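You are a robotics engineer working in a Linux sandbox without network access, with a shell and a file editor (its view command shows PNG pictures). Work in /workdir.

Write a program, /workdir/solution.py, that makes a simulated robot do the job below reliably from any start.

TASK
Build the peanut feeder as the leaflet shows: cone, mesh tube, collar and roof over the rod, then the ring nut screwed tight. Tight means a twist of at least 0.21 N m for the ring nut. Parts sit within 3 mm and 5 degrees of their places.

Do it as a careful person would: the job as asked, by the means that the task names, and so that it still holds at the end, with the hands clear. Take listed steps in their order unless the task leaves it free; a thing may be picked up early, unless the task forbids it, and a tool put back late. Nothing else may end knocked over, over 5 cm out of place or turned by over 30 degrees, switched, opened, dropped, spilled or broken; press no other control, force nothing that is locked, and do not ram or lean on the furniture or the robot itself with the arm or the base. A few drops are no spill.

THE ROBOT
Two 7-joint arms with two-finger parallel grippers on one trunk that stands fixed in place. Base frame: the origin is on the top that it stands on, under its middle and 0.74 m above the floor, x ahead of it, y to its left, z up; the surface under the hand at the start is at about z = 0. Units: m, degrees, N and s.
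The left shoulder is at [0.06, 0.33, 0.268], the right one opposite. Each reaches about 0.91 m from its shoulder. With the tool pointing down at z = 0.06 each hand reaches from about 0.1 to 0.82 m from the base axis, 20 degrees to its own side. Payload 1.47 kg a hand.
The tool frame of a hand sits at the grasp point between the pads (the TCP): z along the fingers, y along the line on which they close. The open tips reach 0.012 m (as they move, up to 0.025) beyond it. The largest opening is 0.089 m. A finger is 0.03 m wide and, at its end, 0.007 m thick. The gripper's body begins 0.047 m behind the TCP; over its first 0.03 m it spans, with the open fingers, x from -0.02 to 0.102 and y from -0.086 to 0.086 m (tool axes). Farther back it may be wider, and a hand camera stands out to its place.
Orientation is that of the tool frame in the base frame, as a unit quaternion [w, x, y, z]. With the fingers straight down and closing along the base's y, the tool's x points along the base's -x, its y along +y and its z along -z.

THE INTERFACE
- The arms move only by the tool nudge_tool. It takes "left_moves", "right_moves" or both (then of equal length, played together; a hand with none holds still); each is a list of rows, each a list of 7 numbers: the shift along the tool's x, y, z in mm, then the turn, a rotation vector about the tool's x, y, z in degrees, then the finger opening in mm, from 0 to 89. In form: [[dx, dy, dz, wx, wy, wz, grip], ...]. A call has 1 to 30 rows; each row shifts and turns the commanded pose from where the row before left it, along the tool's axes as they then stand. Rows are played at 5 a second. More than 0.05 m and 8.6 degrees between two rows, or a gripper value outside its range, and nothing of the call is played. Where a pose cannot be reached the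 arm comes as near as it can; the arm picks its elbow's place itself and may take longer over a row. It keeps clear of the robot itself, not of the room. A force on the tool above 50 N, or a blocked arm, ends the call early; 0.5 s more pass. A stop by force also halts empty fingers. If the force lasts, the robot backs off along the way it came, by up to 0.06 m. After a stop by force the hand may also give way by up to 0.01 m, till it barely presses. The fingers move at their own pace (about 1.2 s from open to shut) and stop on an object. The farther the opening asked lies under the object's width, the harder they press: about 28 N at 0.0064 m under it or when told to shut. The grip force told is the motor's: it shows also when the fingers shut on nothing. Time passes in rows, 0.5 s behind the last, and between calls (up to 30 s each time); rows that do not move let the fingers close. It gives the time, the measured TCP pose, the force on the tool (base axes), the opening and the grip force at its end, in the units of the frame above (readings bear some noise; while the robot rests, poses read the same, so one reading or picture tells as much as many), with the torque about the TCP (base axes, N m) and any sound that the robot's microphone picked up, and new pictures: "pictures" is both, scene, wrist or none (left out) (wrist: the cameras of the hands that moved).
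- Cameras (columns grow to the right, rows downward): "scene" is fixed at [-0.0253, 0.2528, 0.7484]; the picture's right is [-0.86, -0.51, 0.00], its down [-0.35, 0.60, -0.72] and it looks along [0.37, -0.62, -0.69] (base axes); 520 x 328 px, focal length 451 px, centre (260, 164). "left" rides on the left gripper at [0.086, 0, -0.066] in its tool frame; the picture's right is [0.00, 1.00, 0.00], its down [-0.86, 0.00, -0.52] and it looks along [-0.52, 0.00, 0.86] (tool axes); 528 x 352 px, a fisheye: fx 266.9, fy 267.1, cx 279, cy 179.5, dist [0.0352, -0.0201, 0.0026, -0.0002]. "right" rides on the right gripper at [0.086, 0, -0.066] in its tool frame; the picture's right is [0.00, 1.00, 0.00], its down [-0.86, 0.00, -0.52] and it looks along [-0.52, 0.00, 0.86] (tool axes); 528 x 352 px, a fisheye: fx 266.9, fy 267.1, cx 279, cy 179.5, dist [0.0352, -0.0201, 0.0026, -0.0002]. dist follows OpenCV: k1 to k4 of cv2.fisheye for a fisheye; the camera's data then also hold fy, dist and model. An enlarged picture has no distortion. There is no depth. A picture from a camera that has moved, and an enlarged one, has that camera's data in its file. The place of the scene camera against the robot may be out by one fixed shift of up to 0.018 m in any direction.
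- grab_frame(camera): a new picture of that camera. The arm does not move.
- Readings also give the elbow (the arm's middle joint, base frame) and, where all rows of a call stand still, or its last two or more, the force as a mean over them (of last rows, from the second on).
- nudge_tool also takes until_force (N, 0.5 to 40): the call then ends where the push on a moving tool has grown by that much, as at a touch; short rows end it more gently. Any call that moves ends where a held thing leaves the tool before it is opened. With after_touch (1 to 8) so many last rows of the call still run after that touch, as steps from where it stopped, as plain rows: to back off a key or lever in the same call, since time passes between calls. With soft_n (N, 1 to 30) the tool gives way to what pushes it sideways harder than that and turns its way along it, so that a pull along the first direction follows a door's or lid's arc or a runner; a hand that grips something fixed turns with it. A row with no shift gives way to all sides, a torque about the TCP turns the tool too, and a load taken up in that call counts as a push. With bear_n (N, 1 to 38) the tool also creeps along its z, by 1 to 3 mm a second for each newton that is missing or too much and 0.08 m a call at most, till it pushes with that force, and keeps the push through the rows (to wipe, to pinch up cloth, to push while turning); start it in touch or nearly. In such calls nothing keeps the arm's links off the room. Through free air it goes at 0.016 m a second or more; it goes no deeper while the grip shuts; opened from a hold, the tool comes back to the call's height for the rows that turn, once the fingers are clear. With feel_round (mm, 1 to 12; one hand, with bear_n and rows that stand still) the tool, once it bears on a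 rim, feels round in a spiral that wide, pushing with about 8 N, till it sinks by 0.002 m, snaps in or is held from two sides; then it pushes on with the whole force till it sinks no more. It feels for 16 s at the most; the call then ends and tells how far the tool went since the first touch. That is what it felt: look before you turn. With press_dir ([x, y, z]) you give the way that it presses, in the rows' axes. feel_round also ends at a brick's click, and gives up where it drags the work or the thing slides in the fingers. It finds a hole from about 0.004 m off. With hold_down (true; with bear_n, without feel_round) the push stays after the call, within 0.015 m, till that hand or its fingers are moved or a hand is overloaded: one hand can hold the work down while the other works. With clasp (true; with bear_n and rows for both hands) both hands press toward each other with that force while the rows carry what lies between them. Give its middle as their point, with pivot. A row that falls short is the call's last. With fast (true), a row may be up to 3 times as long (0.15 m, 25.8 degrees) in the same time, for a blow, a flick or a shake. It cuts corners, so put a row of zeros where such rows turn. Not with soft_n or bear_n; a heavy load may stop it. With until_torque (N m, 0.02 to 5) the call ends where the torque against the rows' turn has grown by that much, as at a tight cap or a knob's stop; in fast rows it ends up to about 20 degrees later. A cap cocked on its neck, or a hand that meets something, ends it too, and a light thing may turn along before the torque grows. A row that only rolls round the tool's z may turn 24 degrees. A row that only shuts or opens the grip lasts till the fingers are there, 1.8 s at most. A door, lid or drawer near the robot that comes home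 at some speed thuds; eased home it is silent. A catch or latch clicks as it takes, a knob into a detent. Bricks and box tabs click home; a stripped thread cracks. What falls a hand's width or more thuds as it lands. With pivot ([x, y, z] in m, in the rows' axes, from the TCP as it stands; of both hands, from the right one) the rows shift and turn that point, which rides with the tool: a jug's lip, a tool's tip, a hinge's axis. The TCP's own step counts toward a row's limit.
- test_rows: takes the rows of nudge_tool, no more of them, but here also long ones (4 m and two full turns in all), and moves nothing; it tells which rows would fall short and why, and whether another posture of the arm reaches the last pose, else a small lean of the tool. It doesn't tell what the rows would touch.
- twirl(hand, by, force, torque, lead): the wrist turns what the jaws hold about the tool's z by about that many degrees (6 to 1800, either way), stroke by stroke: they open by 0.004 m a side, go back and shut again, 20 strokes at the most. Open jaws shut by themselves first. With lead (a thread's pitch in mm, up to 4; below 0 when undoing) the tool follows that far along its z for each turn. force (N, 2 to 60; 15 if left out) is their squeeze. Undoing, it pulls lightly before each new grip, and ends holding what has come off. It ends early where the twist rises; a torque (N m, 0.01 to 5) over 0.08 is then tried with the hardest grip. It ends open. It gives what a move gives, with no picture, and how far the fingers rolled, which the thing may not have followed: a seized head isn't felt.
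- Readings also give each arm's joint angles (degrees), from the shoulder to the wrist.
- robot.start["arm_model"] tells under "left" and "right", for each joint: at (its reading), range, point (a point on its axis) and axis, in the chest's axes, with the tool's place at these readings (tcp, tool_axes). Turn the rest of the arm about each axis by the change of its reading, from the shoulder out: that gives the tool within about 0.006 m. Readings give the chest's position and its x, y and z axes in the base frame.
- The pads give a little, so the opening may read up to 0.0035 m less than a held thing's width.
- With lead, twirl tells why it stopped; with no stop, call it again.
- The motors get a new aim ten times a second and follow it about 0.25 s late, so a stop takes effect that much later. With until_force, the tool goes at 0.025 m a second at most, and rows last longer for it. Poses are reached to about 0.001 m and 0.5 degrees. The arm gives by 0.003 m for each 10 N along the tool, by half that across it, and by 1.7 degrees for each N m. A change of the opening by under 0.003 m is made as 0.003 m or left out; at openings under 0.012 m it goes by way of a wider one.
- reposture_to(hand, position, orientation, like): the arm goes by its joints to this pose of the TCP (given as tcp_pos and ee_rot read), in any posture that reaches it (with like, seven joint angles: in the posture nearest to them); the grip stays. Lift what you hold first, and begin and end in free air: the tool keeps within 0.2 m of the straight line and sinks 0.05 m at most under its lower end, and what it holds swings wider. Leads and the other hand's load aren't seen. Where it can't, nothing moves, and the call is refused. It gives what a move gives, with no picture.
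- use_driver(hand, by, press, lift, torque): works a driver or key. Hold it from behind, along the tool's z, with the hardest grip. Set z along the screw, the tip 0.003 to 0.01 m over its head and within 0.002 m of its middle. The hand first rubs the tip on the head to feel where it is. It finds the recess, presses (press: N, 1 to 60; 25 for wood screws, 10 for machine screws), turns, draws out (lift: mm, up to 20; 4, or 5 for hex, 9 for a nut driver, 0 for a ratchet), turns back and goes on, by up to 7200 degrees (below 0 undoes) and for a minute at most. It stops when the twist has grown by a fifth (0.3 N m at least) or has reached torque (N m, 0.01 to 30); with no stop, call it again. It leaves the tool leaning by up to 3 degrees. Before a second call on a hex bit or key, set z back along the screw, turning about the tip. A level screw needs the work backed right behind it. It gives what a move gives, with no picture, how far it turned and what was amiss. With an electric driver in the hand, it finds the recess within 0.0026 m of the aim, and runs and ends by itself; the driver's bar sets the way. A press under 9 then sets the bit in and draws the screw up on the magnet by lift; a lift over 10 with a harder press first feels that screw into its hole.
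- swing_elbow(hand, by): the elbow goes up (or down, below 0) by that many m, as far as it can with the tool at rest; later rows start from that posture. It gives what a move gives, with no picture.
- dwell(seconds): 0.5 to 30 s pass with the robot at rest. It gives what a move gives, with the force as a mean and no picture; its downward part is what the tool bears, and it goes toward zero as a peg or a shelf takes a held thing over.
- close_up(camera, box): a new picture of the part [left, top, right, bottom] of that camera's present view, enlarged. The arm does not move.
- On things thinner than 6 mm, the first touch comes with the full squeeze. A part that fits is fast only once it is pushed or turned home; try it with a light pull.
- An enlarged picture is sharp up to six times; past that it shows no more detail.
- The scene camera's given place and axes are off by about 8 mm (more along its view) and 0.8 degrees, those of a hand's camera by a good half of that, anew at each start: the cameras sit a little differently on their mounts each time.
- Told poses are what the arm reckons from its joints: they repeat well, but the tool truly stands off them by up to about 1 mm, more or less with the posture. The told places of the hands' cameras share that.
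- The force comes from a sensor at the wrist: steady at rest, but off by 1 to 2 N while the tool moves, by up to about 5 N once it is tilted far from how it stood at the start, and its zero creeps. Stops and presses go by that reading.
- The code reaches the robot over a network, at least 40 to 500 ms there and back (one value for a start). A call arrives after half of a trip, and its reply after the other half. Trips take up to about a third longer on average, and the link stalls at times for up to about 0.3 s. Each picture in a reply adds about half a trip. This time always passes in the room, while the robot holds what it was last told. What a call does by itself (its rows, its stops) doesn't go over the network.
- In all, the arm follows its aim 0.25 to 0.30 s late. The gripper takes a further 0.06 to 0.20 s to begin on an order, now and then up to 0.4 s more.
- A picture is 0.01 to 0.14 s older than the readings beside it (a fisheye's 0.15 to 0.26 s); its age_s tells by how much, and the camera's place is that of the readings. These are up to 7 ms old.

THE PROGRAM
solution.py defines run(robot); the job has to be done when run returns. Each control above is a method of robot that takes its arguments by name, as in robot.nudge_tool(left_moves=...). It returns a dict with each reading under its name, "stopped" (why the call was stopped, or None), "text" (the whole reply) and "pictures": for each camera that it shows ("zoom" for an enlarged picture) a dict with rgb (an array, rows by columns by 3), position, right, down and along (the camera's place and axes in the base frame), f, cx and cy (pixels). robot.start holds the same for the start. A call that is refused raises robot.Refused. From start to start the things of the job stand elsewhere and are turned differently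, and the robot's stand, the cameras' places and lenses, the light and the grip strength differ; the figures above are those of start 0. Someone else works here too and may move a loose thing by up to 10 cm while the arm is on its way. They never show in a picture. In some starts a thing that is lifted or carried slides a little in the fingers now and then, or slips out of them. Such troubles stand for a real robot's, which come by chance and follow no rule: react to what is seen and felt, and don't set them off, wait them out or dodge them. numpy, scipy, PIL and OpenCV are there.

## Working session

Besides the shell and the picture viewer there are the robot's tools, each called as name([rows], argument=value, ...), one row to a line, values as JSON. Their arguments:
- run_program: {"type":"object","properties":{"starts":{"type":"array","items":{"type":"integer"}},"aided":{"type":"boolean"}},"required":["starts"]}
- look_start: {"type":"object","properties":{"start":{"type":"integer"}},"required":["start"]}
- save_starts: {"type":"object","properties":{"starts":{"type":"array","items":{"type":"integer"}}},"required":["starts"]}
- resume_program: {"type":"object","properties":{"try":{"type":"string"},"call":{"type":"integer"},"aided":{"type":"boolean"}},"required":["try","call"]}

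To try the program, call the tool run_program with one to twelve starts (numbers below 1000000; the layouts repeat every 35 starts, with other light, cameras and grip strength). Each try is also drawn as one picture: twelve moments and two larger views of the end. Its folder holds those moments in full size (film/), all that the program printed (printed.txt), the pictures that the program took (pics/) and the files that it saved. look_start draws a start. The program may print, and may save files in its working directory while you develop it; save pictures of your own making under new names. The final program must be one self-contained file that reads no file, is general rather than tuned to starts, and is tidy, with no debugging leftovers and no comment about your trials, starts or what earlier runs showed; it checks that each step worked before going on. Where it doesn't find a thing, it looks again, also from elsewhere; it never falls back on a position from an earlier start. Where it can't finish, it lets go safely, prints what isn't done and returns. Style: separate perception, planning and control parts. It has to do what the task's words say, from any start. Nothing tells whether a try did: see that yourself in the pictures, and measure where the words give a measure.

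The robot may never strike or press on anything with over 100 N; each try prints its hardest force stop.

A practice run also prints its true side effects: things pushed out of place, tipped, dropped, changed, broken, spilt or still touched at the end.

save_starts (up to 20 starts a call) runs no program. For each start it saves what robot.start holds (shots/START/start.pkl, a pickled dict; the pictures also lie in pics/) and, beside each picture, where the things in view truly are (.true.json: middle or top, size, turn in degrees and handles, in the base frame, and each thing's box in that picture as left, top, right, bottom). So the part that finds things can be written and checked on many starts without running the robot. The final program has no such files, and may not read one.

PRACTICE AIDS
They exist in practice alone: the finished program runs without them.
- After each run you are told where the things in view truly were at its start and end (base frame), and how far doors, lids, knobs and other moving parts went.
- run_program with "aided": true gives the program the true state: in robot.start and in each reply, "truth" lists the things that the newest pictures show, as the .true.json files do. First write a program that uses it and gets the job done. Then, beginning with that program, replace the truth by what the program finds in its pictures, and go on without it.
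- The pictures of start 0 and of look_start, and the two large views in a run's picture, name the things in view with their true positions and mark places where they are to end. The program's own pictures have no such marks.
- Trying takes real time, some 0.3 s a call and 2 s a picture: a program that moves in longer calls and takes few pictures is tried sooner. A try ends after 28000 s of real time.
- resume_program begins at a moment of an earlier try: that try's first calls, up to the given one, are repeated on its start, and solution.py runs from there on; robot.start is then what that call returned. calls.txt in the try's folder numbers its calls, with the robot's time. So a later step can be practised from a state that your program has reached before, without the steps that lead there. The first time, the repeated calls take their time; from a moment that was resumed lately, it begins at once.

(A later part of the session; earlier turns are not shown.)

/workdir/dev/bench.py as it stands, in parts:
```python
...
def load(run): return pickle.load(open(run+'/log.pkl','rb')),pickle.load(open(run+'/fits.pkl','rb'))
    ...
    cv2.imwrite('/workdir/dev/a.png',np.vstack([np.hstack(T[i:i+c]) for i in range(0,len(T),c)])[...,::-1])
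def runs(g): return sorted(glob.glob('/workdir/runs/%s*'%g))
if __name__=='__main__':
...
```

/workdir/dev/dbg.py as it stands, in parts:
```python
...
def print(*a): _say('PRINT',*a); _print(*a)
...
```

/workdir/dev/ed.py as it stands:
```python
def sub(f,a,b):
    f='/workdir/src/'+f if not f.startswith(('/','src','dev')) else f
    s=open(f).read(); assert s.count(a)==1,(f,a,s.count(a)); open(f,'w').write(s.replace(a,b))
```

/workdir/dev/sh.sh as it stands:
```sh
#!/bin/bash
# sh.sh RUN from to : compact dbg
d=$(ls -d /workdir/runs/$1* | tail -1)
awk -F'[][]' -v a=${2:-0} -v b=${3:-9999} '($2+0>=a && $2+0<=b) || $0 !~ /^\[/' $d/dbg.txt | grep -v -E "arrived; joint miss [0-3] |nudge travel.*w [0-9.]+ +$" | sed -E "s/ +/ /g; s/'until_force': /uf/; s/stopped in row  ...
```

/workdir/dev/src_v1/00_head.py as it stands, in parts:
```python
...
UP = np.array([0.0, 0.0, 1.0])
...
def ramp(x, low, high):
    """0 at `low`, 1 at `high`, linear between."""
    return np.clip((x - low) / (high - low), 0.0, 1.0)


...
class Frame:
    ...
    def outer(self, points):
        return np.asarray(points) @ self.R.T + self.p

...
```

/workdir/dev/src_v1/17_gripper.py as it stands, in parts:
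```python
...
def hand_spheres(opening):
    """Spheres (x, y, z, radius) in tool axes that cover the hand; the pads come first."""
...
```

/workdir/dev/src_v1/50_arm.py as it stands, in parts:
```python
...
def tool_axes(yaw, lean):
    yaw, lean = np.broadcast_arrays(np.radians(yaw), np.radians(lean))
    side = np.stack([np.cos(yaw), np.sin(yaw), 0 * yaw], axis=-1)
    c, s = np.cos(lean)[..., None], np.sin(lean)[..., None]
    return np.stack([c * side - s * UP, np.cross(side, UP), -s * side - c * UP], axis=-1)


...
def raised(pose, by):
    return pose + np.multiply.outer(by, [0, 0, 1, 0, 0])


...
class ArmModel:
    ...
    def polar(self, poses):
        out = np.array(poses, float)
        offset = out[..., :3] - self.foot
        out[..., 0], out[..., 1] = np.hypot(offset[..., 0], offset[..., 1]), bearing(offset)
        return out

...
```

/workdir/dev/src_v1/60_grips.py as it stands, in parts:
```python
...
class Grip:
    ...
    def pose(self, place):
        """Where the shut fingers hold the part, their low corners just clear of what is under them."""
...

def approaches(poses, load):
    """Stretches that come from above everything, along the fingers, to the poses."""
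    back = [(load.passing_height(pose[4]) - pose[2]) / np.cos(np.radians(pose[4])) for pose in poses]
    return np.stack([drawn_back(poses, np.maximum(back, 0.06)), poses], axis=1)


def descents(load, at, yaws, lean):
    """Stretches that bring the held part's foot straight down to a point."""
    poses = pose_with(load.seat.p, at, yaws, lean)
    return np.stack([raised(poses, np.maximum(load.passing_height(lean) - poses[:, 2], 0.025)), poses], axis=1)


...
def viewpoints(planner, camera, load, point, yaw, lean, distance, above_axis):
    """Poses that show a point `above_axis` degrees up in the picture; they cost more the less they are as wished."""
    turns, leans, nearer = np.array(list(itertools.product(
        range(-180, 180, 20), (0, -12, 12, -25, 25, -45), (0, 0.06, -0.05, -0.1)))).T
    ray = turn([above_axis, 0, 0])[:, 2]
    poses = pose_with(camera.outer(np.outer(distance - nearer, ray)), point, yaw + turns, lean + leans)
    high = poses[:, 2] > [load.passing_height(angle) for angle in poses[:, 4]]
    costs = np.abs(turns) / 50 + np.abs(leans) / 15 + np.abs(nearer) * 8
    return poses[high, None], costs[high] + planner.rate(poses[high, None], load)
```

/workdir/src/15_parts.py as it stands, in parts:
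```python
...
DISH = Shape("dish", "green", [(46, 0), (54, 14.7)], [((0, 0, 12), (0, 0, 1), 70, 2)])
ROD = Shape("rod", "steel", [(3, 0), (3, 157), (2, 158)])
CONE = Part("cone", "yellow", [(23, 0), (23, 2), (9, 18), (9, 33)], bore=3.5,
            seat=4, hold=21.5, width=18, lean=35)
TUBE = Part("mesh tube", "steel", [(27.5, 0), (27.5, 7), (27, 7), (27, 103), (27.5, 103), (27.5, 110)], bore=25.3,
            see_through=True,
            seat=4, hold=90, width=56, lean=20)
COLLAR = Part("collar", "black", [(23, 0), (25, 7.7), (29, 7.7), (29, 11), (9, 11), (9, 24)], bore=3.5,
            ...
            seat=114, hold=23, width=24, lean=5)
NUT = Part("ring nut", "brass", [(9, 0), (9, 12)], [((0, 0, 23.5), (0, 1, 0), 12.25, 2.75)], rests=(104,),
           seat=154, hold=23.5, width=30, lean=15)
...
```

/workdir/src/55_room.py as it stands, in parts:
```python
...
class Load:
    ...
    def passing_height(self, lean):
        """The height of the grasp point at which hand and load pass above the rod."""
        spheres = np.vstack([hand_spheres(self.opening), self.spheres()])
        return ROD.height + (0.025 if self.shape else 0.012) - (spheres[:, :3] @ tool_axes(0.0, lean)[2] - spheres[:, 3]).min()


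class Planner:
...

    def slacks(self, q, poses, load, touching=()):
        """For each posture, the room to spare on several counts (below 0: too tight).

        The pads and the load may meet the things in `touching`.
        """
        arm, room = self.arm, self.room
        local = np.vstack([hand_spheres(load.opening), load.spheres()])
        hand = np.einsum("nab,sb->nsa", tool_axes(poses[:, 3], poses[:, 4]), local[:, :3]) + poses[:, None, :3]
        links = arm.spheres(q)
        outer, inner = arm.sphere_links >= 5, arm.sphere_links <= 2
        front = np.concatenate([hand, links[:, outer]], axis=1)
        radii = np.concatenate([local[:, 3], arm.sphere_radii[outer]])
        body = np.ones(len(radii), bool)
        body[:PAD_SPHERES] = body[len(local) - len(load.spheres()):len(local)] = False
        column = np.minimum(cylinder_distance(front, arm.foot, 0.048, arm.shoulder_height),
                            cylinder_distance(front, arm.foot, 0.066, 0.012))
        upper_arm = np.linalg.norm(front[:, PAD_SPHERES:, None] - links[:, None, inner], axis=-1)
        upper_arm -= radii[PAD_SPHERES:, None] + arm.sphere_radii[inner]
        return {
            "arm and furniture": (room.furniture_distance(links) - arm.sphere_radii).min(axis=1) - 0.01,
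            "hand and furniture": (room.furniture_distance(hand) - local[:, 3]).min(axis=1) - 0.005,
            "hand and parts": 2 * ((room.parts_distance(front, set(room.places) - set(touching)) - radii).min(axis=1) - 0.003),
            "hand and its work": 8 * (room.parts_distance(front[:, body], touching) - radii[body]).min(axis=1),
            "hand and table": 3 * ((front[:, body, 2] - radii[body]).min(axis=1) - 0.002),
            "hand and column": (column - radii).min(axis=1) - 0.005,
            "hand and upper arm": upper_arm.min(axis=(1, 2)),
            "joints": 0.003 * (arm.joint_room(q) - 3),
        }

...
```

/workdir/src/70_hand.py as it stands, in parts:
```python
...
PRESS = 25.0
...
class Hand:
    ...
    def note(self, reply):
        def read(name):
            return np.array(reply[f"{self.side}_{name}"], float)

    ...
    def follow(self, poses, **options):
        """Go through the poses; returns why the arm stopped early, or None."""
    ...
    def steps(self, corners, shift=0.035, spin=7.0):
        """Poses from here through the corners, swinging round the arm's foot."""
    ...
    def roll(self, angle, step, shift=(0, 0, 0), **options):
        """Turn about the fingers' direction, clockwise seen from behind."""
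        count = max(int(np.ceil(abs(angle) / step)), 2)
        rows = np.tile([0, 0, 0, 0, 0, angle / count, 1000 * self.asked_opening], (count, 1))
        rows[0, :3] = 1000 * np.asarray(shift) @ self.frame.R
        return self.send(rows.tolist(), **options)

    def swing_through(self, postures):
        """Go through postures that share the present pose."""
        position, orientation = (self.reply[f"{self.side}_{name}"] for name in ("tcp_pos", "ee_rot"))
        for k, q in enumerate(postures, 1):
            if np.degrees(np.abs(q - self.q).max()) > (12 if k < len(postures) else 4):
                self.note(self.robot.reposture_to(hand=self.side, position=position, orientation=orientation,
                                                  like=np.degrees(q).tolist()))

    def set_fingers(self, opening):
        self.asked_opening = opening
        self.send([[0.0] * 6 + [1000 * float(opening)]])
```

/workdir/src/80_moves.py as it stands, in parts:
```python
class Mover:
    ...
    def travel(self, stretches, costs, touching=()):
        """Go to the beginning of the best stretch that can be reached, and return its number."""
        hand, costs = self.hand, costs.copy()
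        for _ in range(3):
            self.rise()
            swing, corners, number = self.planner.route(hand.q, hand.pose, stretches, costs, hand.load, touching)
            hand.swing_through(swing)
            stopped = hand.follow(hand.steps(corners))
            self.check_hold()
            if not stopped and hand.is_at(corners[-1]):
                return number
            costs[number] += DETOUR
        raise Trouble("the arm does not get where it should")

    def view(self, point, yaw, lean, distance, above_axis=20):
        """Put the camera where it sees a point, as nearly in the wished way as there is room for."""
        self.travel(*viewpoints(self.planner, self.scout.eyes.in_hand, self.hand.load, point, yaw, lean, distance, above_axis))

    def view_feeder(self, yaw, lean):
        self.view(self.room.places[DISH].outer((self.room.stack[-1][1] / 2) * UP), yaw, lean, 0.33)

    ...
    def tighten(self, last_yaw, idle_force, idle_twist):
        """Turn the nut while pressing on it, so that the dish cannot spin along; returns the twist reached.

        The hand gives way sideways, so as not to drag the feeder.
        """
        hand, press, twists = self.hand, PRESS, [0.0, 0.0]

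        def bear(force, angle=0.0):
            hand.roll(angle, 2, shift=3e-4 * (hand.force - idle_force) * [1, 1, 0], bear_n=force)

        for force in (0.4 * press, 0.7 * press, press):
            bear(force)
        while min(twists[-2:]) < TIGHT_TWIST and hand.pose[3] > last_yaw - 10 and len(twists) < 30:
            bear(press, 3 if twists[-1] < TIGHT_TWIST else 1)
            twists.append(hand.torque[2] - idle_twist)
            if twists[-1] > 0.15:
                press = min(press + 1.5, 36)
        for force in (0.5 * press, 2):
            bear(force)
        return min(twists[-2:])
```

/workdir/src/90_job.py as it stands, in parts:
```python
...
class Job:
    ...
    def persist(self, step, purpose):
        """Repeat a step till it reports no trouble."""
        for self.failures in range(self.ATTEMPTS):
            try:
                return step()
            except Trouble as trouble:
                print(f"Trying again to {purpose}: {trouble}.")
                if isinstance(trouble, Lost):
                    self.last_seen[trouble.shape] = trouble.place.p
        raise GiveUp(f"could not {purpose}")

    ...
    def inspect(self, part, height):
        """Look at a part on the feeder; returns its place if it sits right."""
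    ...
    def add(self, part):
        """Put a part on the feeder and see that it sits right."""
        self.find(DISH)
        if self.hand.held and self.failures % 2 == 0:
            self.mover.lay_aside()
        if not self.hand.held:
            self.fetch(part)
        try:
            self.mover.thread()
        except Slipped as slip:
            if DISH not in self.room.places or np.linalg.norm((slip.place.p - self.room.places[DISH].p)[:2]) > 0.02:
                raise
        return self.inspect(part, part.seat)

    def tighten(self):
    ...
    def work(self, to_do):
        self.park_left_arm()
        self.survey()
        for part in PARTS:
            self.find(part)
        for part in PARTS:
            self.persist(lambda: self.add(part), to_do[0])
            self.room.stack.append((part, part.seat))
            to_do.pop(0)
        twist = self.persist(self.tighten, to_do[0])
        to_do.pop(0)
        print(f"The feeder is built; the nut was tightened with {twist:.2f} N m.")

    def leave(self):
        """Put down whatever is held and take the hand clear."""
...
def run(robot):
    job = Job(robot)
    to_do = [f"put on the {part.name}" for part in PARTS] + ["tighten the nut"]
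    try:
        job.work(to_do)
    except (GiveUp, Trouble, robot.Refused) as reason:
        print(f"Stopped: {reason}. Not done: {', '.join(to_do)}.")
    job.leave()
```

```bash
cd /workdir && grep -n "passing_height" src/*.py | cut -c1-200; grep -n "passing_height\|approaches\|descents" dev/*.py | cut -c1-120; python3 - <<'E'
import pickle
L=pickle.load(open('/workdir/runs/022_start0/log.pkl','rb'))
for k in range(len(L)-1,0,-1):
    if L[k][2].get('truth'): print([t for t in L[k][2]['truth'] if 'nut' in t['name']]); break
L=pickle.load(open('/workdir/runs/022_start4/log.pkl','rb'))
print(L[57][2]['text'][:600])
E
tail -3 runs/022_start4/calls.txt | cut -c1-400
```

```text
src/55_room.py:103:    def passing_height(self, lean):
src/55_room.py:188:                corner[2] = max(corner[2], max(load.passing_height(lean) for lean in np.linspace(a[4], b[4], 4)) + extra)
src/55_room.py:189:            yield self.arm.cartesian(np.array([a, raised(a, max(load.passing_height(a[4]) - a[2], 0)), first, second, b]))
src/55_room.py:223:        height = max(load.passing_height(start[4]) - clear[2], 0)
src/60_grips.py:67:    back = [(load.passing_height(pose[4]) - pose[2]) / np.cos(np.radians(pose[4])) for pose in poses]
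src/60_grips.py:74:    return np.stack([raised(poses, np.maximum(load.passing_height(lean) - poses[:, 2], 0.025)), poses], axis=1)
src/60_grips.py:135:    high = poses[:, 2] > [load.passing_height(angle) for angle in poses[:, 4]]
src/80_moves.py:27:        if hand.pose[2] > hand.load.passing_height(hand.pose[4]) - 0.005:
src/80_moves.py:31:            corners = [raised(hand.pose, hand.load.passing_height(hand.pose[4]) - hand.pose[2])]
dev/x.py:65:    d=(Load(opening).passing_height(lean)-g[:,2])/np.cos(np.radians(lean))
dev/x.py:72:    up=raised(st[1],.02); h.line(up); h.line(drawn_back(up,(load.passing_height(lean)-up[2])/np.cos(np.radia
[{'name': 'ring nut', 'centre': [0.184, -0.131, 0.17], 'size': [0.032, 0.018, 0.04], 'yaw': 162.0, 'tilt': 0, 'foot_top_z': [0.15, 0.19]}]
time: 119.8
left_tcp_pos: [0.3503, 0.3298, 0.3602]
left_ee_rot: [0.0, -0.172, 0.985, 0.0]
left_contact_force: [-0.1, -0.2, -0.1]
left_ft_torque: [0.02, -0.01, 0.01]
left_grip_width: 0.0888
left_finger_force: 0.1
left_joint angles: [10.8, -36.3, -7.1, 127.0, -4.3, 89.1, -155.2]
left_elbow: [-0.068, 0.3611, 0.535]
right_tcp_pos: [0.0022, -0.5926, 0.2274]
right_ee_rot: [-0.04, 0.947, -0.125, -0.295]
right_contact_force: [0.4, 0.2, -0.4]
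right_ft_torque: [-0.02, 0.07, 0.03]
right_grip_width: 0.0
right_finger_force: 21.4
right_joint angles: [-41.4, -34.5, -29.5, 145.8, -40.8, 92.4, -39.4]
right_elb
70 142.1 s grab_frame
71 142.4 s close_up
72 144.5 s nudge_tool
```

```bash
cd /workdir/dev && python3 - <<'E'
from ed import sub
import re
sub('55_room.py','''    def passing_height(self, lean):
        """The height of the grasp point at which hand and load pass above the rod."""
        spheres = np.vstack([hand_spheres(self.opening), self.spheres()])
        return ROD.height + (0.025 if self.shape else 0.012) - (spheres[:, :3] @ tool_axes(0.0, lean)[2] - spheres[:, 3]).min()
''','''    def depth(self, lean):
        """How far hand and load reach down below the grasp point."""
        spheres = np.vstack([hand_spheres(self.opening), self.spheres()])
        return (spheres[:, 3] - spheres[:, :3] @ tool_axes(0.0, lean)[2]).max()
''')
sub('55_room.py','''    def slacks(self, q, poses, load, touching=()):''','''    def passing_height(self, load, lean):
        """The height of the grasp point at which hand and load pass above the feeder."""
        top = max(height + shape.height for shape, height in self.room.stack)
        return top + load.depth(lean) + (0.025 if load.shape else 0.012)

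    def slacks(self, q, poses, load, touching=()):''')
for f,a,b in (('55_room.py',r'load\.passing_height\(','self.passing_height(load, '),('60_grips.py',r'load\.passing_height\(','planner.passing_height(load, '),('80_moves.py',r'hand\.load\.passing_height\(','self.planner.passing_height(hand.load, ')):
    s=open('../src/'+f).read(); open('../src/'+f,'w').write(re.sub(a,b,s))
s=open('../src/60_grips.py').read()
s=s.replace('approaches(','approaches(planner, ').replace('descents(','descents(planner, ')
open('../src/60_grips.py','w').write(s)
sub('60_grips.py','''    costs = np.abs(turns) / 50 + np.abs(leans) / 15 + np.abs(nearer) * 8
''','''    costs = np.abs(turns) / 50 + np.abs(leans) / 15 + np.abs(nearer) * 8 + 3 * ramp(planner.arm.polar(poses)[:, 0], 0.18, 0.05)
''')
sub('80_moves.py','''        if hand.pose[2] > self.planner.passing_height(hand.load, hand.pose[4]) - 0.005:
            return
''','''        missing = self.planner.passing_height(hand.load, hand.pose[4]) - hand.pose[2]
        if missing < 0.005:
            return
''')
sub('80_moves.py','''raised(hand.pose, self.planner.passing_height(hand.load, hand.pose[4]) - hand.pose[2])''','raised(hand.pose, missing)')
sub('70_hand.py','''        """Go through postures that share the present pose."""''','''        """Go through postures that share the present pose; returns why the arm did not, or None."""''')
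sub('70_hand.py','''                self.note(self.robot.reposture_to(hand=self.side, position=position, orientation=orientation,
                                                  like=np.degrees(q).tolist()))
''','''                try:
                    self.note(self.robot.reposture_to(hand=self.side, position=position, orientation=orientation,
                                                      like=np.degrees(q).tolist()))
                except self.robot.Refused as refusal:
                    return str(refusal)
        return None
''')
sub('80_moves.py','''            hand.swing_through(swing)
            stopped = hand.follow(hand.steps(corners))
''','''            stopped = hand.swing_through(swing) or hand.follow(hand.steps(corners))
''')
sub('80_moves.py','''        hand, press, twists = self.hand, PRESS, [0.0, 0.0]

        def bear(force, angle=0.0):
            hand.roll(angle, 2, shift=3e-4 * (hand.force - idle_force) * [1, 1, 0], bear_n=force)

        for force in (0.4 * press, 0.7 * press, press):
''','''        hand, press, twists, shifts = self.hand, PRESS, [0.0, 0.0], []

        def bear(force, angle=0.0):
            shifts.append(3e-4 * (hand.force - idle_force) * [1, 1, 0])
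            hand.roll(angle, 2, shifts[-1], bear_n=force)

        for force in np.linspace(0, press, 6)[1:]:
''')
sub('80_moves.py','''        for force in (0.5 * press, 2):
            bear(force)
''','''        for force in np.linspace(press, 1, 4)[1:]:
            hand.roll(0, 2, -np.sum(shifts, axis=0) / 3, bear_n=force)
''')
sub('90_job.py','''        return self.inspect(part, part.seat)
''','''        self.room.stack.append((part, part.seat))
        try:
            self.inspect(part, part.seat)
        except Trouble:
            self.room.stack.pop()
            raise
''')
sub('90_job.py','''            self.room.stack.append((part, part.seat))
            to_do.pop(0)''','''            to_do.pop(0)''')
sub('80_moves.py','''        self.view(self.room.places[DISH].outer((self.room.stack[-1][1] / 2) * UP), yaw, lean, 0.33)''','''        self.view(self.room.places[DISH].outer(self.room.stack[-1][1] / 2 * UP), yaw, lean, 0.33)''')
sub('15_parts.py','''bore=3.5,
            seat=4, hold=21.5''','''bore=3.5, rests=(0, 113),
            seat=4, hold=21.5''')
sub('15_parts.py','''            see_through=True,
''','''            see_through=True, rests=(0, 90),
''')
sub('15_parts.py','rests=(104,)','rests=(104, 0)')
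E
cd ..; bash dev/build.sh; cat > dev/sum.py <<'E'
# sum.py RUNGLOB : one line per run: end state vs. goal and key events
import sys,glob,pickle,re,os,numpy as np
for run in sorted(glob.glob('/workdir/runs/%s*'%sys.argv[1]),key=lambda r:(r.split('_start')[0],int(re.findall(r'start(\d+)',r)[0]))):
    if not os.path.exists(run+'/dbg.txt'): print(run,'no dbg'); continue
    t=open(run+'/dbg.txt').read().split('\n')
    ev=[l for l in t if 'PRINT' in l or 'heard' in l or 'Traceback' in l or ('stopped in' in l and 'as was asked' not in l and 'torque grew' not in l)]
    out=[]
    for l in ev:
        n=l.split(']')[0][1:]
        if 'PRINT' in l: out.append(n+':'+l.split('PRINT ')[1].replace('Trying again to ','').replace('put on the ','').replace('The feeder is built; the nut was tightened with','OK').split(': ',1)[-1][:60])
        elif 'Traceback' in l: out.append(n+':CRASH')
        else: out.append(n+':'+(re.findall(r'heard: [\w ]+',l) or [''])[0]+'/'+(re.findall(r'hand\): ([^;]{0,30})',l) or [''])[0])
    o=[]
    for e in out:
        if not o or o[-1].split(':',1)[1]!=e.split(':',1)[1]: o.append(e)
    print(os.path.basename(run),t[-2].split('] ')[1],'|',' | '.join(o))
E
python3 dev/sum.py 022
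```

```text
022_start0 cpu 67 | 59:the mesh tube is not where it was. | 280:OK 0.33 N m.
022_start2 cpu 76 | 35:the cone is not where it was. | 270:no safe way for the arm. | 270:could not tighten the nut. Not done: tighten the nut.
022_start4 cpu 39 | 48:the cone does not show in the hand as it should. | 57:heard: thud/the held thing left the tool | 58:the cone slipped out of the fingers. | 71:it found no way there; nothing moved. Not done: cone, mesh t
022_start5 cpu 72 | 269:no safe way for the arm. | 269:could not tighten the nut. Not done: tighten the nut.
```

run_program(starts=[1,3,4,6,7,8,9,10], aided=true)

```text
start 1: the program ran to its end; ended at 240 s after 95 calls; force stops 0; side effects: none; picture: runs/023_start1/film.png
truly, at the start (base frame, m): feeder dish middle [0.298, -0.292, 0.079], turned -55.0 degrees; feeder cone middle [0.292, -0.075, 0.017], turned 49.0 degrees; mesh tube middle [0.142, -0.151, 0.055], turned 20.0 degrees; tube collar middle [0.073, -0.434, 0.012], turned -168.0 degrees; feeder roof middle [0.469, -0.511, 0.018], turned 169.0 degrees; ring nut middle [0.443, -0.356, 0.007], turned -176.0 degrees; peanut feeder leaflet middle [0.629, -0.206, 0.133], turned -94.0 degrees
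truly, at the end (base frame, m): feeder dish middle [0.297, -0.291, 0.079], turned -55.0 degrees; feeder cone middle [0.298, -0.291, 0.021], turned 4.0 degrees; mesh tube middle [0.297, -0.29, 0.059], turned -40.0 degrees; tube collar middle [0.073, -0.434, 0.012], turned -168.0 degrees; feeder roof middle [0.469, -0.511, 0.018], turned 169.0 degrees; ring nut middle [0.443, -0.356, 0.007], turned -176.0 degrees; bending pin middle [0.315, 0.458, 0.028], turned -90.0 degrees; brass roller middle [0.385, 0.486, 0.028], turned -90.0 degrees; bending pin middle [0.315, 0.508, 0.028], turned -90.0 degrees; brass roller middle [0.45, 0.486, 0.028], turned -90.0 degrees; bending jig leaflet middle [0.639, 0.35, 0.133], turned -90.0 degrees; wire guide middle [0.36, 0.605, 0.025], turned -90.0 degrees; stop block middle [0.3, 0.605, 0.025], turned -90.0 degrees; bow former middle [0.435, 0.61, 0.028], turned -90.0 degrees
Trying again to put on the collar: the collar is not where it was.
Trying again to put on the collar: no safe way for the arm.
Trying again to put on the collar: no safe way for the arm.
Trying again to put on the collar: no safe way for the arm.
Trying again to put on the collar: no safe way for the arm.
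Trying again to put on the collar: no safe way for the arm.
Trying again to put on the collar: no safe way for the arm.
Trying again to put on the collar: no safe way for the arm.
Stopped: could not put on the collar. Not done: put on the collar, put on the roof, put on the ring nut, tighten the nut.

start 3: the program ran to its end; ended at 333 s after 161 calls; force stops 0; side effects: none; picture: runs/023_start3/film.png
truly, at the start (base frame, m): feeder dish middle [0.183, -0.182, 0.079], turned -94.0 degrees; feeder cone middle [0.383, -0.266, 0.017], turned 6.0 degrees; mesh tube middle [0.342, -0.173, 0.055], turned -157.0 degrees; tube collar middle [0.342, -0.579, 0.012], turned 64.0 degrees; feeder roof middle [0.423, -0.398, 0.018], turned 61.0 degrees; ring nut middle [0.253, -0.571, 0.007], turned 8.0 degrees; peanut feeder leaflet middle [0.635, -0.188, 0.133], turned -92.0 degrees
truly, at the end (base frame, m): feeder dish middle [0.183, -0.183, 0.079], turned -94.0 degrees; feeder cone middle [0.183, -0.183, 0.021], turned -175.0 degrees; mesh tube middle [0.183, -0.184, 0.059], turned -154.0 degrees; tube collar middle [0.277, -0.211, 0.015], turned 46.0 degrees; feeder roof middle [0.423, -0.398, 0.018], turned 61.0 degrees; ring nut middle [0.253, -0.571, 0.007], turned 8.0 degrees; bending pin middle [0.315, 0.458, 0.028], turned -90.0 degrees; brass roller middle [0.385, 0.486, 0.028], turned -90.0 degrees; bending pin middle [0.315, 0.508, 0.028], turned -90.0 degrees; peanut feeder leaflet middle [0.635, -0.188, 0.133], turned -92.0 degrees; brass roller middle [0.45, 0.486, 0.028], turned -90.0 degrees; bending jig leaflet middle [0.639, 0.35, 0.133], turned -90.0 degrees; wire guide middle [0.36, 0.605, 0.025], turned -90.0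 degrees; stop block middle [0.3, 0.605, 0.025], turned -90.0 degrees; bow former middle [0.435, 0.61, 0.028], turned -90.0 degrees
Trying again to put on the cone: the cone slipped out of the fingers.
Trying again to put on the collar: the collar slipped out of the fingers.
Trying again to put on the collar: the collar is not where it was.
Trying again to put on the collar: the collar is not where it was.
Trying again to put on the collar: the collar is not where it was.
Trying again to put on the collar: the collar is not where it was.
Trying again to put on the collar: the collar is not where it was.
Trying again to put on the collar: the collar is not where it was.
Trying again to put on the collar: the collar is not where it was.
Stopped: could not put on the collar. Not done: put on the collar, put on the roof, put on the ring nut, tighten the nut.

start 4: the program ran to its end; ended at 381 s after 188 calls; force stops 0; side effects: none; picture: runs/023_start4/film.png
truly, at the start (base frame, m): feeder dish middle [0.329, -0.457, 0.079], turned -88.0 degrees; feeder cone middle [0.436, -0.278, 0.017], turned -81.0 degrees; mesh tube middle [0.307, -0.207, 0.055], turned -144.0 degrees; tube collar middle [0.197, -0.447, 0.012], turned -144.0 degrees; feeder roof middle [0.227, -0.604, 0.018], turned 180.0 degrees; ring nut middle [0.369, -0.575, 0.007], turned 72.0 degrees; bending jig leaflet middle [0.589, 0.25, 0.133], turned -90.0 degrees; peanut feeder leaflet middle [0.597, -0.314, 0.133], turned -90.0 degrees
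truly, at the end (base frame, m): feeder dish middle [0.328, -0.456, 0.079], turned -87.0 degrees; feeder cone middle [0.328, -0.457, 0.021], turned 23.0 degrees; mesh tube middle [0.328, -0.456, 0.059], turned 97.0 degrees; tube collar middle [0.328, -0.456, 0.118], turned 143.0 degrees; feeder roof middle [0.448, -0.367, 0.021], turned 48.0 degrees; ring nut middle [0.369, -0.575, 0.007], turned 72.0 degrees; brass roller middle [0.335, 0.386, 0.028], turned -90.0 degrees; brass roller middle [0.4, 0.386, 0.028], turned -90.0 degrees; bending pin middle [0.265, 0.358, 0.028], turned -90.0 degrees; bending pin middle [0.265, 0.408, 0.028], turned -90.0 degrees; bending jig leaflet middle [0.589, 0.25, 0.133], turned -90.0 degrees; wire guide middle [0.31, 0.505, 0.025], turned -90.0 degrees; bow former middle [0.385, 0.51, 0.028], turned -90.0 degrees; stop block middle [0.25, 0.505, 0.025], turned -90.0 degrees
Trying again to put on the roof: the roof slipped out of the fingers.
Stopped: the roof is nowhere to be seen. Not done: put on the roof, put on the ring nut, tighten the nut.

start 6: the program ran to its end; ended at 578 s after 291 calls; force stops 0; side effects: none; picture: runs/023_start6/film.png
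truly, at the start (base frame, m): feeder dish middle [0.299, -0.196, 0.079], turned -92.0 degrees; feeder cone middle [0.359, -0.058, 0.017], turned 55.0 degrees; mesh tube middle [0.082, -0.092, 0.055], turned 175.0 degrees; tube collar middle [0.198, -0.455, 0.012], turned 146.0 degrees; feeder roof middle [0.363, -0.453, 0.018], turned -46.0 degrees; ring nut middle [0.298, -0.321, 0.007], turned -93.0 degrees; peanut feeder leaflet middle [0.585, -0.191, 0.133], turned -89.0 degrees
truly, at the end (base frame, m): feeder dish middle [0.3, -0.197, 0.079], turned -113.0 degrees; feeder cone middle [0.3, -0.197, 0.021], turned 34.0 degrees; mesh tube middle [0.299, -0.198, 0.059], turned 109.0 degrees; feeder roof middle [0.3, -0.198, 0.132], turned -66.0 degrees; ring nut middle [0.3, -0.197, 0.17], turned -79.0 degrees; bending jig leaflet middle [0.589, 0.4, 0.133], turned -90.0 degrees; bending pin middle [0.265, 0.508, 0.028], turned -90.0 degrees; brass roller middle [0.4, 0.536, 0.028], turned -90.0 degrees; peanut feeder leaflet middle [0.585, -0.191, 0.133], turned -89.0 degrees
The feeder is built; the nut was tightened with 0.36 N m.

start 7: the program ran to its end; ended at 546 s after 224 calls; force stops 0; side effects: none; picture: runs/023_start7/film.png
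truly, at the start (base frame, m): feeder dish middle [0.295, -0.325, 0.079], turned -94.0 degrees; feeder cone middle [0.244, -0.12, 0.017], turned 39.0 degrees; mesh tube middle [0.451, -0.135, 0.055], turned 35.0 degrees; tube collar middle [0.139, -0.492, 0.012], turned 28.0 degrees; feeder roof middle [0.332, -0.603, 0.018], turned -115.0 degrees; ring nut middle [0.179, -0.405, 0.007], turned -168.0 degrees; bending jig leaflet middle [0.539, 0.25, 0.133], turned -90.0 degrees; peanut feeder leaflet middle [0.521, -0.42, 0.133], turned -90.0 degrees
truly, at the end (base frame, m): feeder dish middle [0.232, -0.269, 0.079], turned -108.0 degrees; feeder cone middle [0.233, -0.27, 0.021], turned 79.0 degrees; mesh tube middle [0.232, -0.269, 0.059], turned -57.0 degrees; tube collar middle [0.233, -0.269, 0.118], turned 65.0 degrees; feeder roof middle [0.233, -0.269, 0.132], turned -177.0 degrees; ring nut middle [0.184, -0.458, 0.007], turned -17.0 degrees; brass roller middle [0.35, 0.386, 0.028], turned -90.0 degrees; bending jig leaflet middle [0.539, 0.25, 0.133], turned -90.0 degrees; brass roller middle [0.285, 0.386, 0.028], turned -90.0 degrees; peanut feeder leaflet middle [0.521, -0.42, 0.133], turned -90.0 degrees; bending pin middle [0.215, 0.358, 0.028], turned -90.0 degrees; bending pin middle [0.215, 0.408, 0.028], turned -90.0 degrees; bow former middle [0.335, 0.51, 0.028], turned -90.0 degrees; wire guide middle [0.26, 0.505, 0.025], turned -90.0 degrees; stop block middle [0.2, 0.505, 0.025], turned -90.0 degrees
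Trying again to measure the dish: the dish is not where it was.
Trying again to put on the collar: the collar slipped out of the fingers.
Trying again to put on the ring nut: the ring nut slipped out of the fingers.
Trying again to put on the ring nut: the ring nut is not where it was.
Trying again to put on the ring nut: the ring nut slipped out of the fingers.
Trying again to put on the ring nut: the ring nut is not where it was.
Trying again to put on the ring nut: the ring nut is not where it was.
Trying again to put on the ring nut: the ring nut is not where it was.
Trying again to put on the ring nut: the ring nut is not where it was.
Trying again to put on the ring nut: the ring nut is not where it was.
Stopped: could not put on the ring nut. Not done: put on the ring nut, tighten the nut.

start 8: the program ran to its end; ended at 381 s after 170 calls; force stops 0; side effects: none; picture: runs/023_start8/film.png
truly, at the start (base frame, m): feeder dish middle [0.382, -0.354, 0.079], turned -53.0 degrees; feeder cone middle [0.133, -0.081, 0.017], turned 33.0 degrees; mesh tube middle [0.34, -0.163, 0.055], turned -151.0 degrees; tube collar middle [0.193, -0.516, 0.012], turned 90.0 degrees; feeder roof middle [0.353, -0.584, 0.018], turned 163.0 degrees; ring nut middle [0.454, -0.707, 0.007], turned 50.0 degrees; peanut feeder leaflet middle [0.609, -0.32, 0.133], turned -88.0 degrees; bending jig leaflet middle [0.639, 0.25, 0.133], turned -90.0 degrees
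truly, at the end (base frame, m): feeder dish middle [0.383, -0.355, 0.079], turned -53.0 degrees; feeder cone middle [0.383, -0.355, 0.021], turned -97.0 degrees; mesh tube middle [0.383, -0.355, 0.059], turned 161.0 degrees; tube collar middle [0.193, -0.516, 0.012], turned 90.0 degrees; feeder roof middle [0.353, -0.584, 0.018], turned 163.0 degrees; ring nut middle [0.454, -0.707, 0.007], turned 50.0 degrees; bending pin middle [0.315, 0.358, 0.028], turned -90.0 degrees; brass roller middle [0.385, 0.386, 0.028], turned -90.0 degrees; bending pin middle [0.315, 0.408, 0.028], turned -90.0 degrees; brass roller middle [0.45, 0.386, 0.028], turned -90.0 degrees; wire guide middle [0.36, 0.505, 0.025], turned -90.0 degrees; stop block middle [0.3, 0.505, 0.025], turned -90.0 degrees; bow former middle [0.435, 0.51, 0.028], turned -90.0 degrees; bending jig leaflet middle [0.639, 0.25, 0.133], turned -90.0 degrees
Trying again to put on the mesh tube: the mesh tube sits askew.
Trying again to put on the mesh tube: the mesh tube is not where it was.
Stopped: the mesh tube is nowhere to be seen. Not done: put on the mesh tube, put on the collar, put on the roof, put on the ring nut, tighten the nut.

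start 9: the program ran to its end; ended at 601 s after 296 calls; force stops 0; side effects: none; picture: runs/023_start9/film.png
truly, at the start (base frame, m): feeder dish middle [0.256, -0.1, 0.079], turned 84.0 degrees; feeder cone middle [0.406, -0.02, 0.017], turned -41.0 degrees; mesh tube middle [0.447, -0.138, 0.055], turned -39.0 degrees; tube collar middle [0.177, -0.309, 0.012], turned -59.0 degrees; feeder roof middle [0.35, -0.325, 0.018], turned -29.0 degrees; ring nut middle [0.468, -0.242, 0.007], turned 2.0 degrees; peanut feeder leaflet middle [0.609, -0.173, 0.133], turned -91.0 degrees
truly, at the end (base frame, m): feeder dish middle [0.255, -0.098, 0.079], turned 47.0 degrees; feeder cone middle [0.255, -0.097, 0.021], turned 91.0 degrees; mesh tube middle [0.255, -0.097, 0.059], turned -1.0 degrees; tube collar middle [0.255, -0.097, 0.118], turned -133.0 degrees; feeder roof middle [0.255, -0.098, 0.132], turned -111.0 degrees; ring nut middle [0.255, -0.098, 0.17], turned -90.0 degrees; bending pin middle [0.315, 0.558, 0.028], turned -90.0 degrees; bending jig leaflet middle [0.639, 0.45, 0.133], turned -90.0 degrees; brass roller middle [0.385, 0.586, 0.028], turned -90.0 degrees; brass roller middle [0.45, 0.586, 0.028], turned -90.0 degrees; bending pin middle [0.315, 0.608, 0.028], turned -90.0 degrees
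Trying again to put on the collar: the collar does not show in the hand as it should.
Trying again to put on the collar: the collar does not show in the hand as it should.
The feeder is built; the nut was tightened with 0.40 N m.

start 10: the program ran to its end; ended at 513 s after 207 calls; force stops 0; side effects: none; picture: runs/023_start10/film.png
truly, at the start (base frame, m): feeder dish middle [0.391, -0.22, 0.079], turned -4.0 degrees; feeder cone middle [0.22, -0.138, 0.017], turned 144.0 degrees; mesh tube middle [0.426, -0.077, 0.055], turned 4.0 degrees; tube collar middle [0.241, -0.304, 0.012], turned 40.0 degrees; feeder roof middle [0.379, -0.396, 0.018], turned 88.0 degrees; ring nut middle [0.241, -0.497, 0.007], turned 9.0 degrees; peanut feeder leaflet middle [0.625, -0.251, 0.133], turned -91.0 degrees
truly, at the end (base frame, m): feeder dish middle [0.391, -0.22, 0.079], turned -4.0 degrees; feeder cone middle [0.391, -0.22, 0.021], turned 26.0 degrees; mesh tube middle [0.426, -0.077, 0.055], turned 4.0 degrees; tube collar middle [0.241, -0.304, 0.012], turned 40.0 degrees; feeder roof middle [0.379, -0.396, 0.018], turned 88.0 degrees; ring nut middle [0.241, -0.497, 0.007], turned 9.0 degrees; bending pin middle [0.315, 0.458, 0.028], turned -90.0 degrees; brass roller middle [0.385, 0.486, 0.028], turned -90.0 degrees; bending pin middle [0.315, 0.508, 0.028], turned -90.0 degrees; brass roller middle [0.45, 0.486, 0.028], turned -90.0 degrees; peanut feeder leaflet middle [0.625, -0.251, 0.133], turned -91.0 degrees; bending jig leaflet middle [0.639, 0.35, 0.133], turned -90.0 degrees; wire guide middle [0.36, 0.605, 0.025], turned -90.0 degrees; stop block middle [0.3, 0.605, 0.025], turned -90.0 degrees; bow former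 middle [0.435, 0.61, 0.028], turned -90.0 degrees
Trying again to put on the mesh tube: the mesh tube is not where it was.
Trying again to put on the mesh tube: the mesh tube is not where it was.
Trying again to put on the mesh tube: the mesh tube is not where it was.
Trying again to put on the mesh tube: the mesh tube is not where it was.
Trying again to put on the mesh tube: the mesh tube is not where it was.
Trying again to put on the mesh tube: the mesh tube is not where it was.
Trying again to put on the mesh tube: the mesh tube is not where it was.
Trying again to put on the mesh tube: the mesh tube is not where it was.
Stopped: could not put on the mesh tube. Not done: put on the mesh tube, put on the collar, put on the roof, put on the ring nut, tighten the nut.
```

```bash
cd /workdir && cat > dev/slips.py <<'E'
# slips.py RUNGLOB : every stretch from a grip to its end: time held, path, and where the part came to rest
import sys,glob,pickle,re,os,numpy as np
for run in sorted(glob.glob('/workdir/runs/%s*'%sys.argv[1]),key=lambda r:(r.split('_start')[0],int(re.findall(r'start(\d+)',r)[0]))):
    L=pickle.load(open(run+'/log.pkl','rb')); t=open(run+'/dbg.txt').read().split('\n')
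    grip=None
    for l in t:
        m=re.match(r'\[(\d+)\]',l)
        if not m: continue
        n=int(m[1])
        if 'set_fingers<pick' in l and L[n][1]['right_moves'][0][6]==0: grip=n
        if 'slipped out' in l and grip:
            name=re.findall(r'the ([a-z ]+?) slipped',l)[-1].split('the ')[-1]
            k=[k for k in range(grip+1,n+1) if L[k][2].get('right_grip_width',1)<L[grip][2]['right_grip_width']-.005][0]
            r=L[k][2]; after=None
            for j in range(k+1,len(L)):
                tr=[x for x in L[j][2].get('truth') or [] if name.split()[-1] in x['name'].split()[-1]]
                if tr and L[j][0] in('grab_frame','close_up'): after=tr[0]; break
            who=[x for x in t if x.startswith('[%d]    '%k)][0].split()[2]
            print(os.path.basename(run),name,'call',k,who[:24],'after %.1f s'%(r['time']-L[grip][2]['time']),'F',L[grip][2]['right_finger_force'],'tcp',np.round(r['right_tcp_pos'],3).tolist(),(r['stopped'] or '')[:18],'->',after and (after['centre'],after['tilt']))
E
python3 dev/slips.py 02; python3 dev/sum.py 023
```

```text
020_start0 roof call 157 rise<pick<add after 2.1 s F 27.8 tcp [0.386, -0.496, 0.177] stopped in row 8 ( -> ([0.385, -0.498, 0.018], 0)
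022_start4 cone call 57 travel<lay_aside<add after 48.6 s F 28.0 tcp [0.002, -0.593, 0.227] stopped in row 10  -> ([0.02, -0.584, 0.014], 113)
023_start3 cone call 35 rise<pick<fetch after 2.3 s F 26.1 tcp [0.391, -0.276, 0.177] stopped in row 9 ( -> ([0.396, -0.268, 0.017], 0)
023_start3 collar call 103 travel<view<view_feeder after 8.8 s F 25.8 tcp [0.241, -0.19, 0.254] stopped in row 19  -> ([0.277, -0.211, 0.015], 7)
023_start4 roof call 141 travel<view<view_feeder after 8.9 s F 27.7 tcp [0.35, -0.46, 0.317] stopped in row 11  -> ([0.448, -0.367, 0.021], 142)
023_start7 collar call 92 rise<pick<fetch after 1.6 s F 27.7 tcp [0.141, -0.493, 0.107] stopped in row 5 ( -> ([0.139, -0.491, 0.012], 0)
023_start7 ring nut call 156 travel<lay_aside<fetch after 8.3 s F 27.6 tcp [0.156, -0.523, 0.223] stopped in row 10  -> ([0.159, -0.48, 0.007], 104)
023_start7 ring nut call 181 rise<pick<fetch after 1.9 s F 28.1 tcp [0.204, -0.442, 0.098] stopped in row 7 ( -> ([0.184, -0.458, 0.007], 104)
023_start1 cpu 74 | 90:the collar is not where it was. | 94:no safe way for the arm. | 94:could not collar. Not done: collar, roof, ring nut, tighten 
023_start3 cpu 64 | 35:/the held thing left the tool | 36:the cone slipped out of the fingers. | 103:heard: thud/the held thing left the tool | 104:the collar slipped out of the fingers. | 111:the collar is not where it was. | 159:could not collar. Not done: collar, roof, ring nut, tighten 
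023_start4 cpu 102 | 141:heard: thud/the held thing left the tool | 142:the roof slipped out of the fingers. | 187:the roof is nowhere to be seen. Not done: roof, ring nut, ti
023_start6 cpu 84 | 290:OK 0.36 N m.
023_start7 cpu 137 | 26:the dish is not where it was. | 92:/the held thing left the tool | 93:the collar slipped out of the fingers. | 156:heard: thud/the held thing left the tool | 157:the ring nut slipped out of the fingers. | 164:the ring nut is not where it was. | 181:/the held thing left the tool | 182:the ring nut slipped out of the fingers. | 190:the ring nut is not where it was. | 222:could not ring nut. Not done: ring nut, tighten the nut.
023_start8 cpu 149 | 73:the mesh tube sits askew. | 77:the mesh tube is not where it was. | 169:the mesh tube is nowhere to be seen. Not done: mesh tube, co
023_start9 cpu 97 | 91:the collar does not show in the hand as it should. | 295:OK 0.40 N m.
023_start10 cpu 210 | 107:the mesh tube is not where it was. | 205:could not mesh tube. Not done: mesh tube, collar, roof, ring
```

```bash
cd /workdir && bash dev/sh.sh 023_start1 82 95 150; echo; bash dev/sh.sh 023_start3 104 120 150; echo;  bash dev/sh.sh 023_start8 60 78 150 | grep -E "fit|PRINT"; echo; grep -E "fit.*mesh tube" runs/023_start10/dbg.txt | sed 's/, /,/g' | head -14
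```

```text
[82] go<pick<fetch 5 {uf10} t 171.1 p [250.9,-108.4,83.4] F [0.5,0.0,-0.1] Tz -0.03 w 38.0 
[83] fit confirm cone [220.7,-138.0,0.1] match 0.84 err [0.7,0.1,-0.4] tilt 0.0/0
[84] go<pick<fetch 1 t 172.5 p [242.7,-115.5,66.8] F [0.1,0.0,0.0] Tz 0.0 w 38.0 
[85] go<pick<fetch 7 {uf8} t 174.7 p [231.3,-127.4,41.5] F [0.5,0.0,0.1] Tz -0.02 w 38.0 
[86] pick<fetch<add 1 t 175.7 p [230.5,-127.8,42.6] F [0.7,0.1,-0.1] Tz -0.03 w 38.0 
[87] set_fingers<pick<fetch 1 t 177.2 p [230.4,-127.8,42.6] F [0.5,0.1,0.1] Tz -0.02 w 17.7 
[88] rise<pick<fetch 11 t 180.1 p [231.3,-127.9,227.8] F [0.6,0.1,-0.4] Tz -0.04 w 17.7 
[88] route to [416.0,-355.0,229.0,-75.0,35.0] cost 0.0 min 0.0 slack 58 cpu 75
[91] fit confirm dish [391.7,-220.4,-0.0] match 0.67 err [0.7,-0.4,-0.0] tilt 0.0/0
[91] route to [396.0,-234.0,228.0,-75.0,35.0] cost 0.0 min 0.0 slack 45 cpu 77
[92] arrived; joint miss 4 [-15. -16. 10. 137. 36. 77. 55.]
[93] go<thread<add 1 t 192.0 p [395.7,-234.3,230.5] F [0.5,0.0,0.4] Tz 0.03 w 17.7 
[94] fit measure_over_rod cone [392.0,-220.6,188.0] match 0.65 err [0.1,-0.8,0.5] tilt 0.9/0
[94] fit measure_over_rod dish [391.4,-220.3,-0.5] match 0.72 err [0.5,-0.7,-0.5] tilt 0.2/0
[95] go<lower_to_seat<thread 1 t 195.0 p [395.5,-233.9,205.9] F [0.5,0.2,0.4] Tz 0.04 w 17.7 

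[104] set_fingers<release<check_hold 1 t 219.7 p [240.6,-189.8,253.1] F [0.0,-0.3,0.2] Tz 0.01 w 16.0 
[104] PRINT Trying again to put on the collar: the collar slipped out of the fingers.
[104] route to [220.0,-206.0,354.0,38.0,-3.0] cost 1.5 min 1.5 slack 66 cpu 41
[107] fit confirm collar [275.0,-212.3,0.4] match 0.78 err [-2.0,-1.3,-2.6] tilt 0.1/7
[107] route to [305.0,-220.0,196.0,-15.0,10.0] cost 0.5 min 0.5 slack 66 cpu 44
[110] go<pick<fetch 4 {uf10} t 232.9 p [287.1,-215.3,89.1] F [-0.2,-0.1,0.3] Tz 0.0 w 37.9 
[111] fit confirm collar [274.9,-209.9,0.5] match 0.24 err [-2.1,1.1,-2.5] tilt 0.1/7
[111] PRINT Trying again to put on the collar: the collar is not where it was.
[112] rise<travel<view 7 t 235.5 p [286.9,-215.3,195.3] F [-0.2,0.1,0.1] Tz 0.01 w 37.9 
[112] route to [248.0,-226.0,304.0,29.0,-3.0] cost 0.8 min 0.8 slack 66 cpu 45
[115] fit confirm collar [274.3,-212.1,0.6] match 0.78 err [-2.7,-1.1,-2.4] tilt 0.1/7
[115] route to [304.0,-220.0,196.0,-15.0,10.0] cost 0.6 min 0.6 slack 66 cpu 46
[118] go<pick<fetch 4 {uf10} t 248.0 p [285.5,-214.7,89.2] F [-0.2,-0.3,0.0] Tz 0.01 w 37.9 
[119] fit confirm collar [274.6,-210.0,0.6] match 0.25 err [-2.4,1.0,-2.4] tilt 0.1/7
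[119] PRINT Trying again to put on the collar: the collar is not where it was.
[120] rise<travel<view 7 t 250.6 p [285.5,-215.1,195.3] F [-0.3,0.0,0.0] Tz 0.01 w 37.9 
[120] route to [247.0,-226.0,304.0,29.0,-3.0] cost 0.8 min 0.8 slack 66 cpu 47

[61] fit confirm dish [348.9,-394.6,-0.0] match 0.01 err [-34.1,-39.6,-0.0] tilt 0.0/0
[62] fit confirm dish [382.4,-354.1,-0.3] match 0.77 err [-0.7,0.7,-0.3] tilt 0.2/0
[65] fit measure_over_rod mesh tube [382.7,-356.3,183.4] match 0.46 err [-0.6,-0.4,-0.6] tilt 0.3/1
[65] fit measure_over_rod dish [382.5,-354.1,-0.5] match 0.57 err [-0.6,0.8,-0.5] tilt 0.1/0
[73] fit measure_on_feeder dish [382.4,-354.4,-0.2] match 0.79 err [-0.7,0.3,-0.2] tilt 0.3/0
[73] fit measure_on_feeder mesh tube [379.9,-356.4,5.2] match 0.62 err [-1.5,-0.6,1.1] tilt 1.8/0
[73] PRINT Trying again to put on the mesh tube: the mesh tube sits askew.
[77] fit confirm mesh tube [380.8,-357.5,4.8] match 0.32 err [-0.8,-1.6,0.7] tilt 1.7/0
[77] PRINT Trying again to put on the mesh tube: the mesh tube is not where it was.

[10] fit confirm mesh tube [425.3,-81.6,0.1] match 0.39 err [-0.6,-4.6,0.1] tilt 0.1/0
[15] fit confirm mesh tube [441.3,-77.2,0.0] match 0.23 err [15.3,-0.2,0.0] tilt 0.1/0
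[26] fit confirm mesh tube [127.7,-322.6,27.6] match 0.02 err [-342.5,-278.4,-27.6] tilt 90.2/0
[27] fit confirm mesh tube [597.6,-28.4,27.5] match 0.27 err [210.6,87.3,-27.7] tilt 90.2/0
[28] fit confirm mesh tube [577.4,-9.1,27.5] match 0.00 err [185.0,24.4,-27.6] tilt 90.1/0
[32] fit confirm mesh tube [75.3,-274.0,27.6] match 0.06 err [-350.3,-252.0,-27.4] tilt 90.0/0
[33] fit confirm mesh tube [240.2,-310.9,27.5] match 0.08 err [-145.1,-197.0,-27.4] tilt 89.9/0
[34] fit confirm mesh tube [244.4,-303.3,27.6] match 0.11 err [-143.0,-265.5,-27.4] tilt 90.0/0
[38] fit confirm mesh tube [3.6,62.2,27.5] match 0.12 err [-422.7,84.2,-27.7] tilt 90.3/0
[39] fit confirm mesh tube [119.7,-325.4,27.4] match 0.02 err [-353.9,-220.8,-27.9] tilt 90.3/0
[40] fit confirm mesh tube [535.6,-149.0,27.5] match 0.02 err [108.8,-127.0,-27.8] tilt 90.3/0
[43] fit confirm mesh tube [587.7,-37.9,27.3] match 0.26 err [200.8,77.8,-28.0] tilt 90.3/0
[44] fit confirm mesh tube [518.0,-77.2,27.5] match 0.01 err [138.6,-29.4,-27.3] tilt 89.8/0
[45] fit confirm mesh tube [496.3,57.5,27.4] match 0.24 err [45.4,85.5,-27.4] tilt 89.8/0
```

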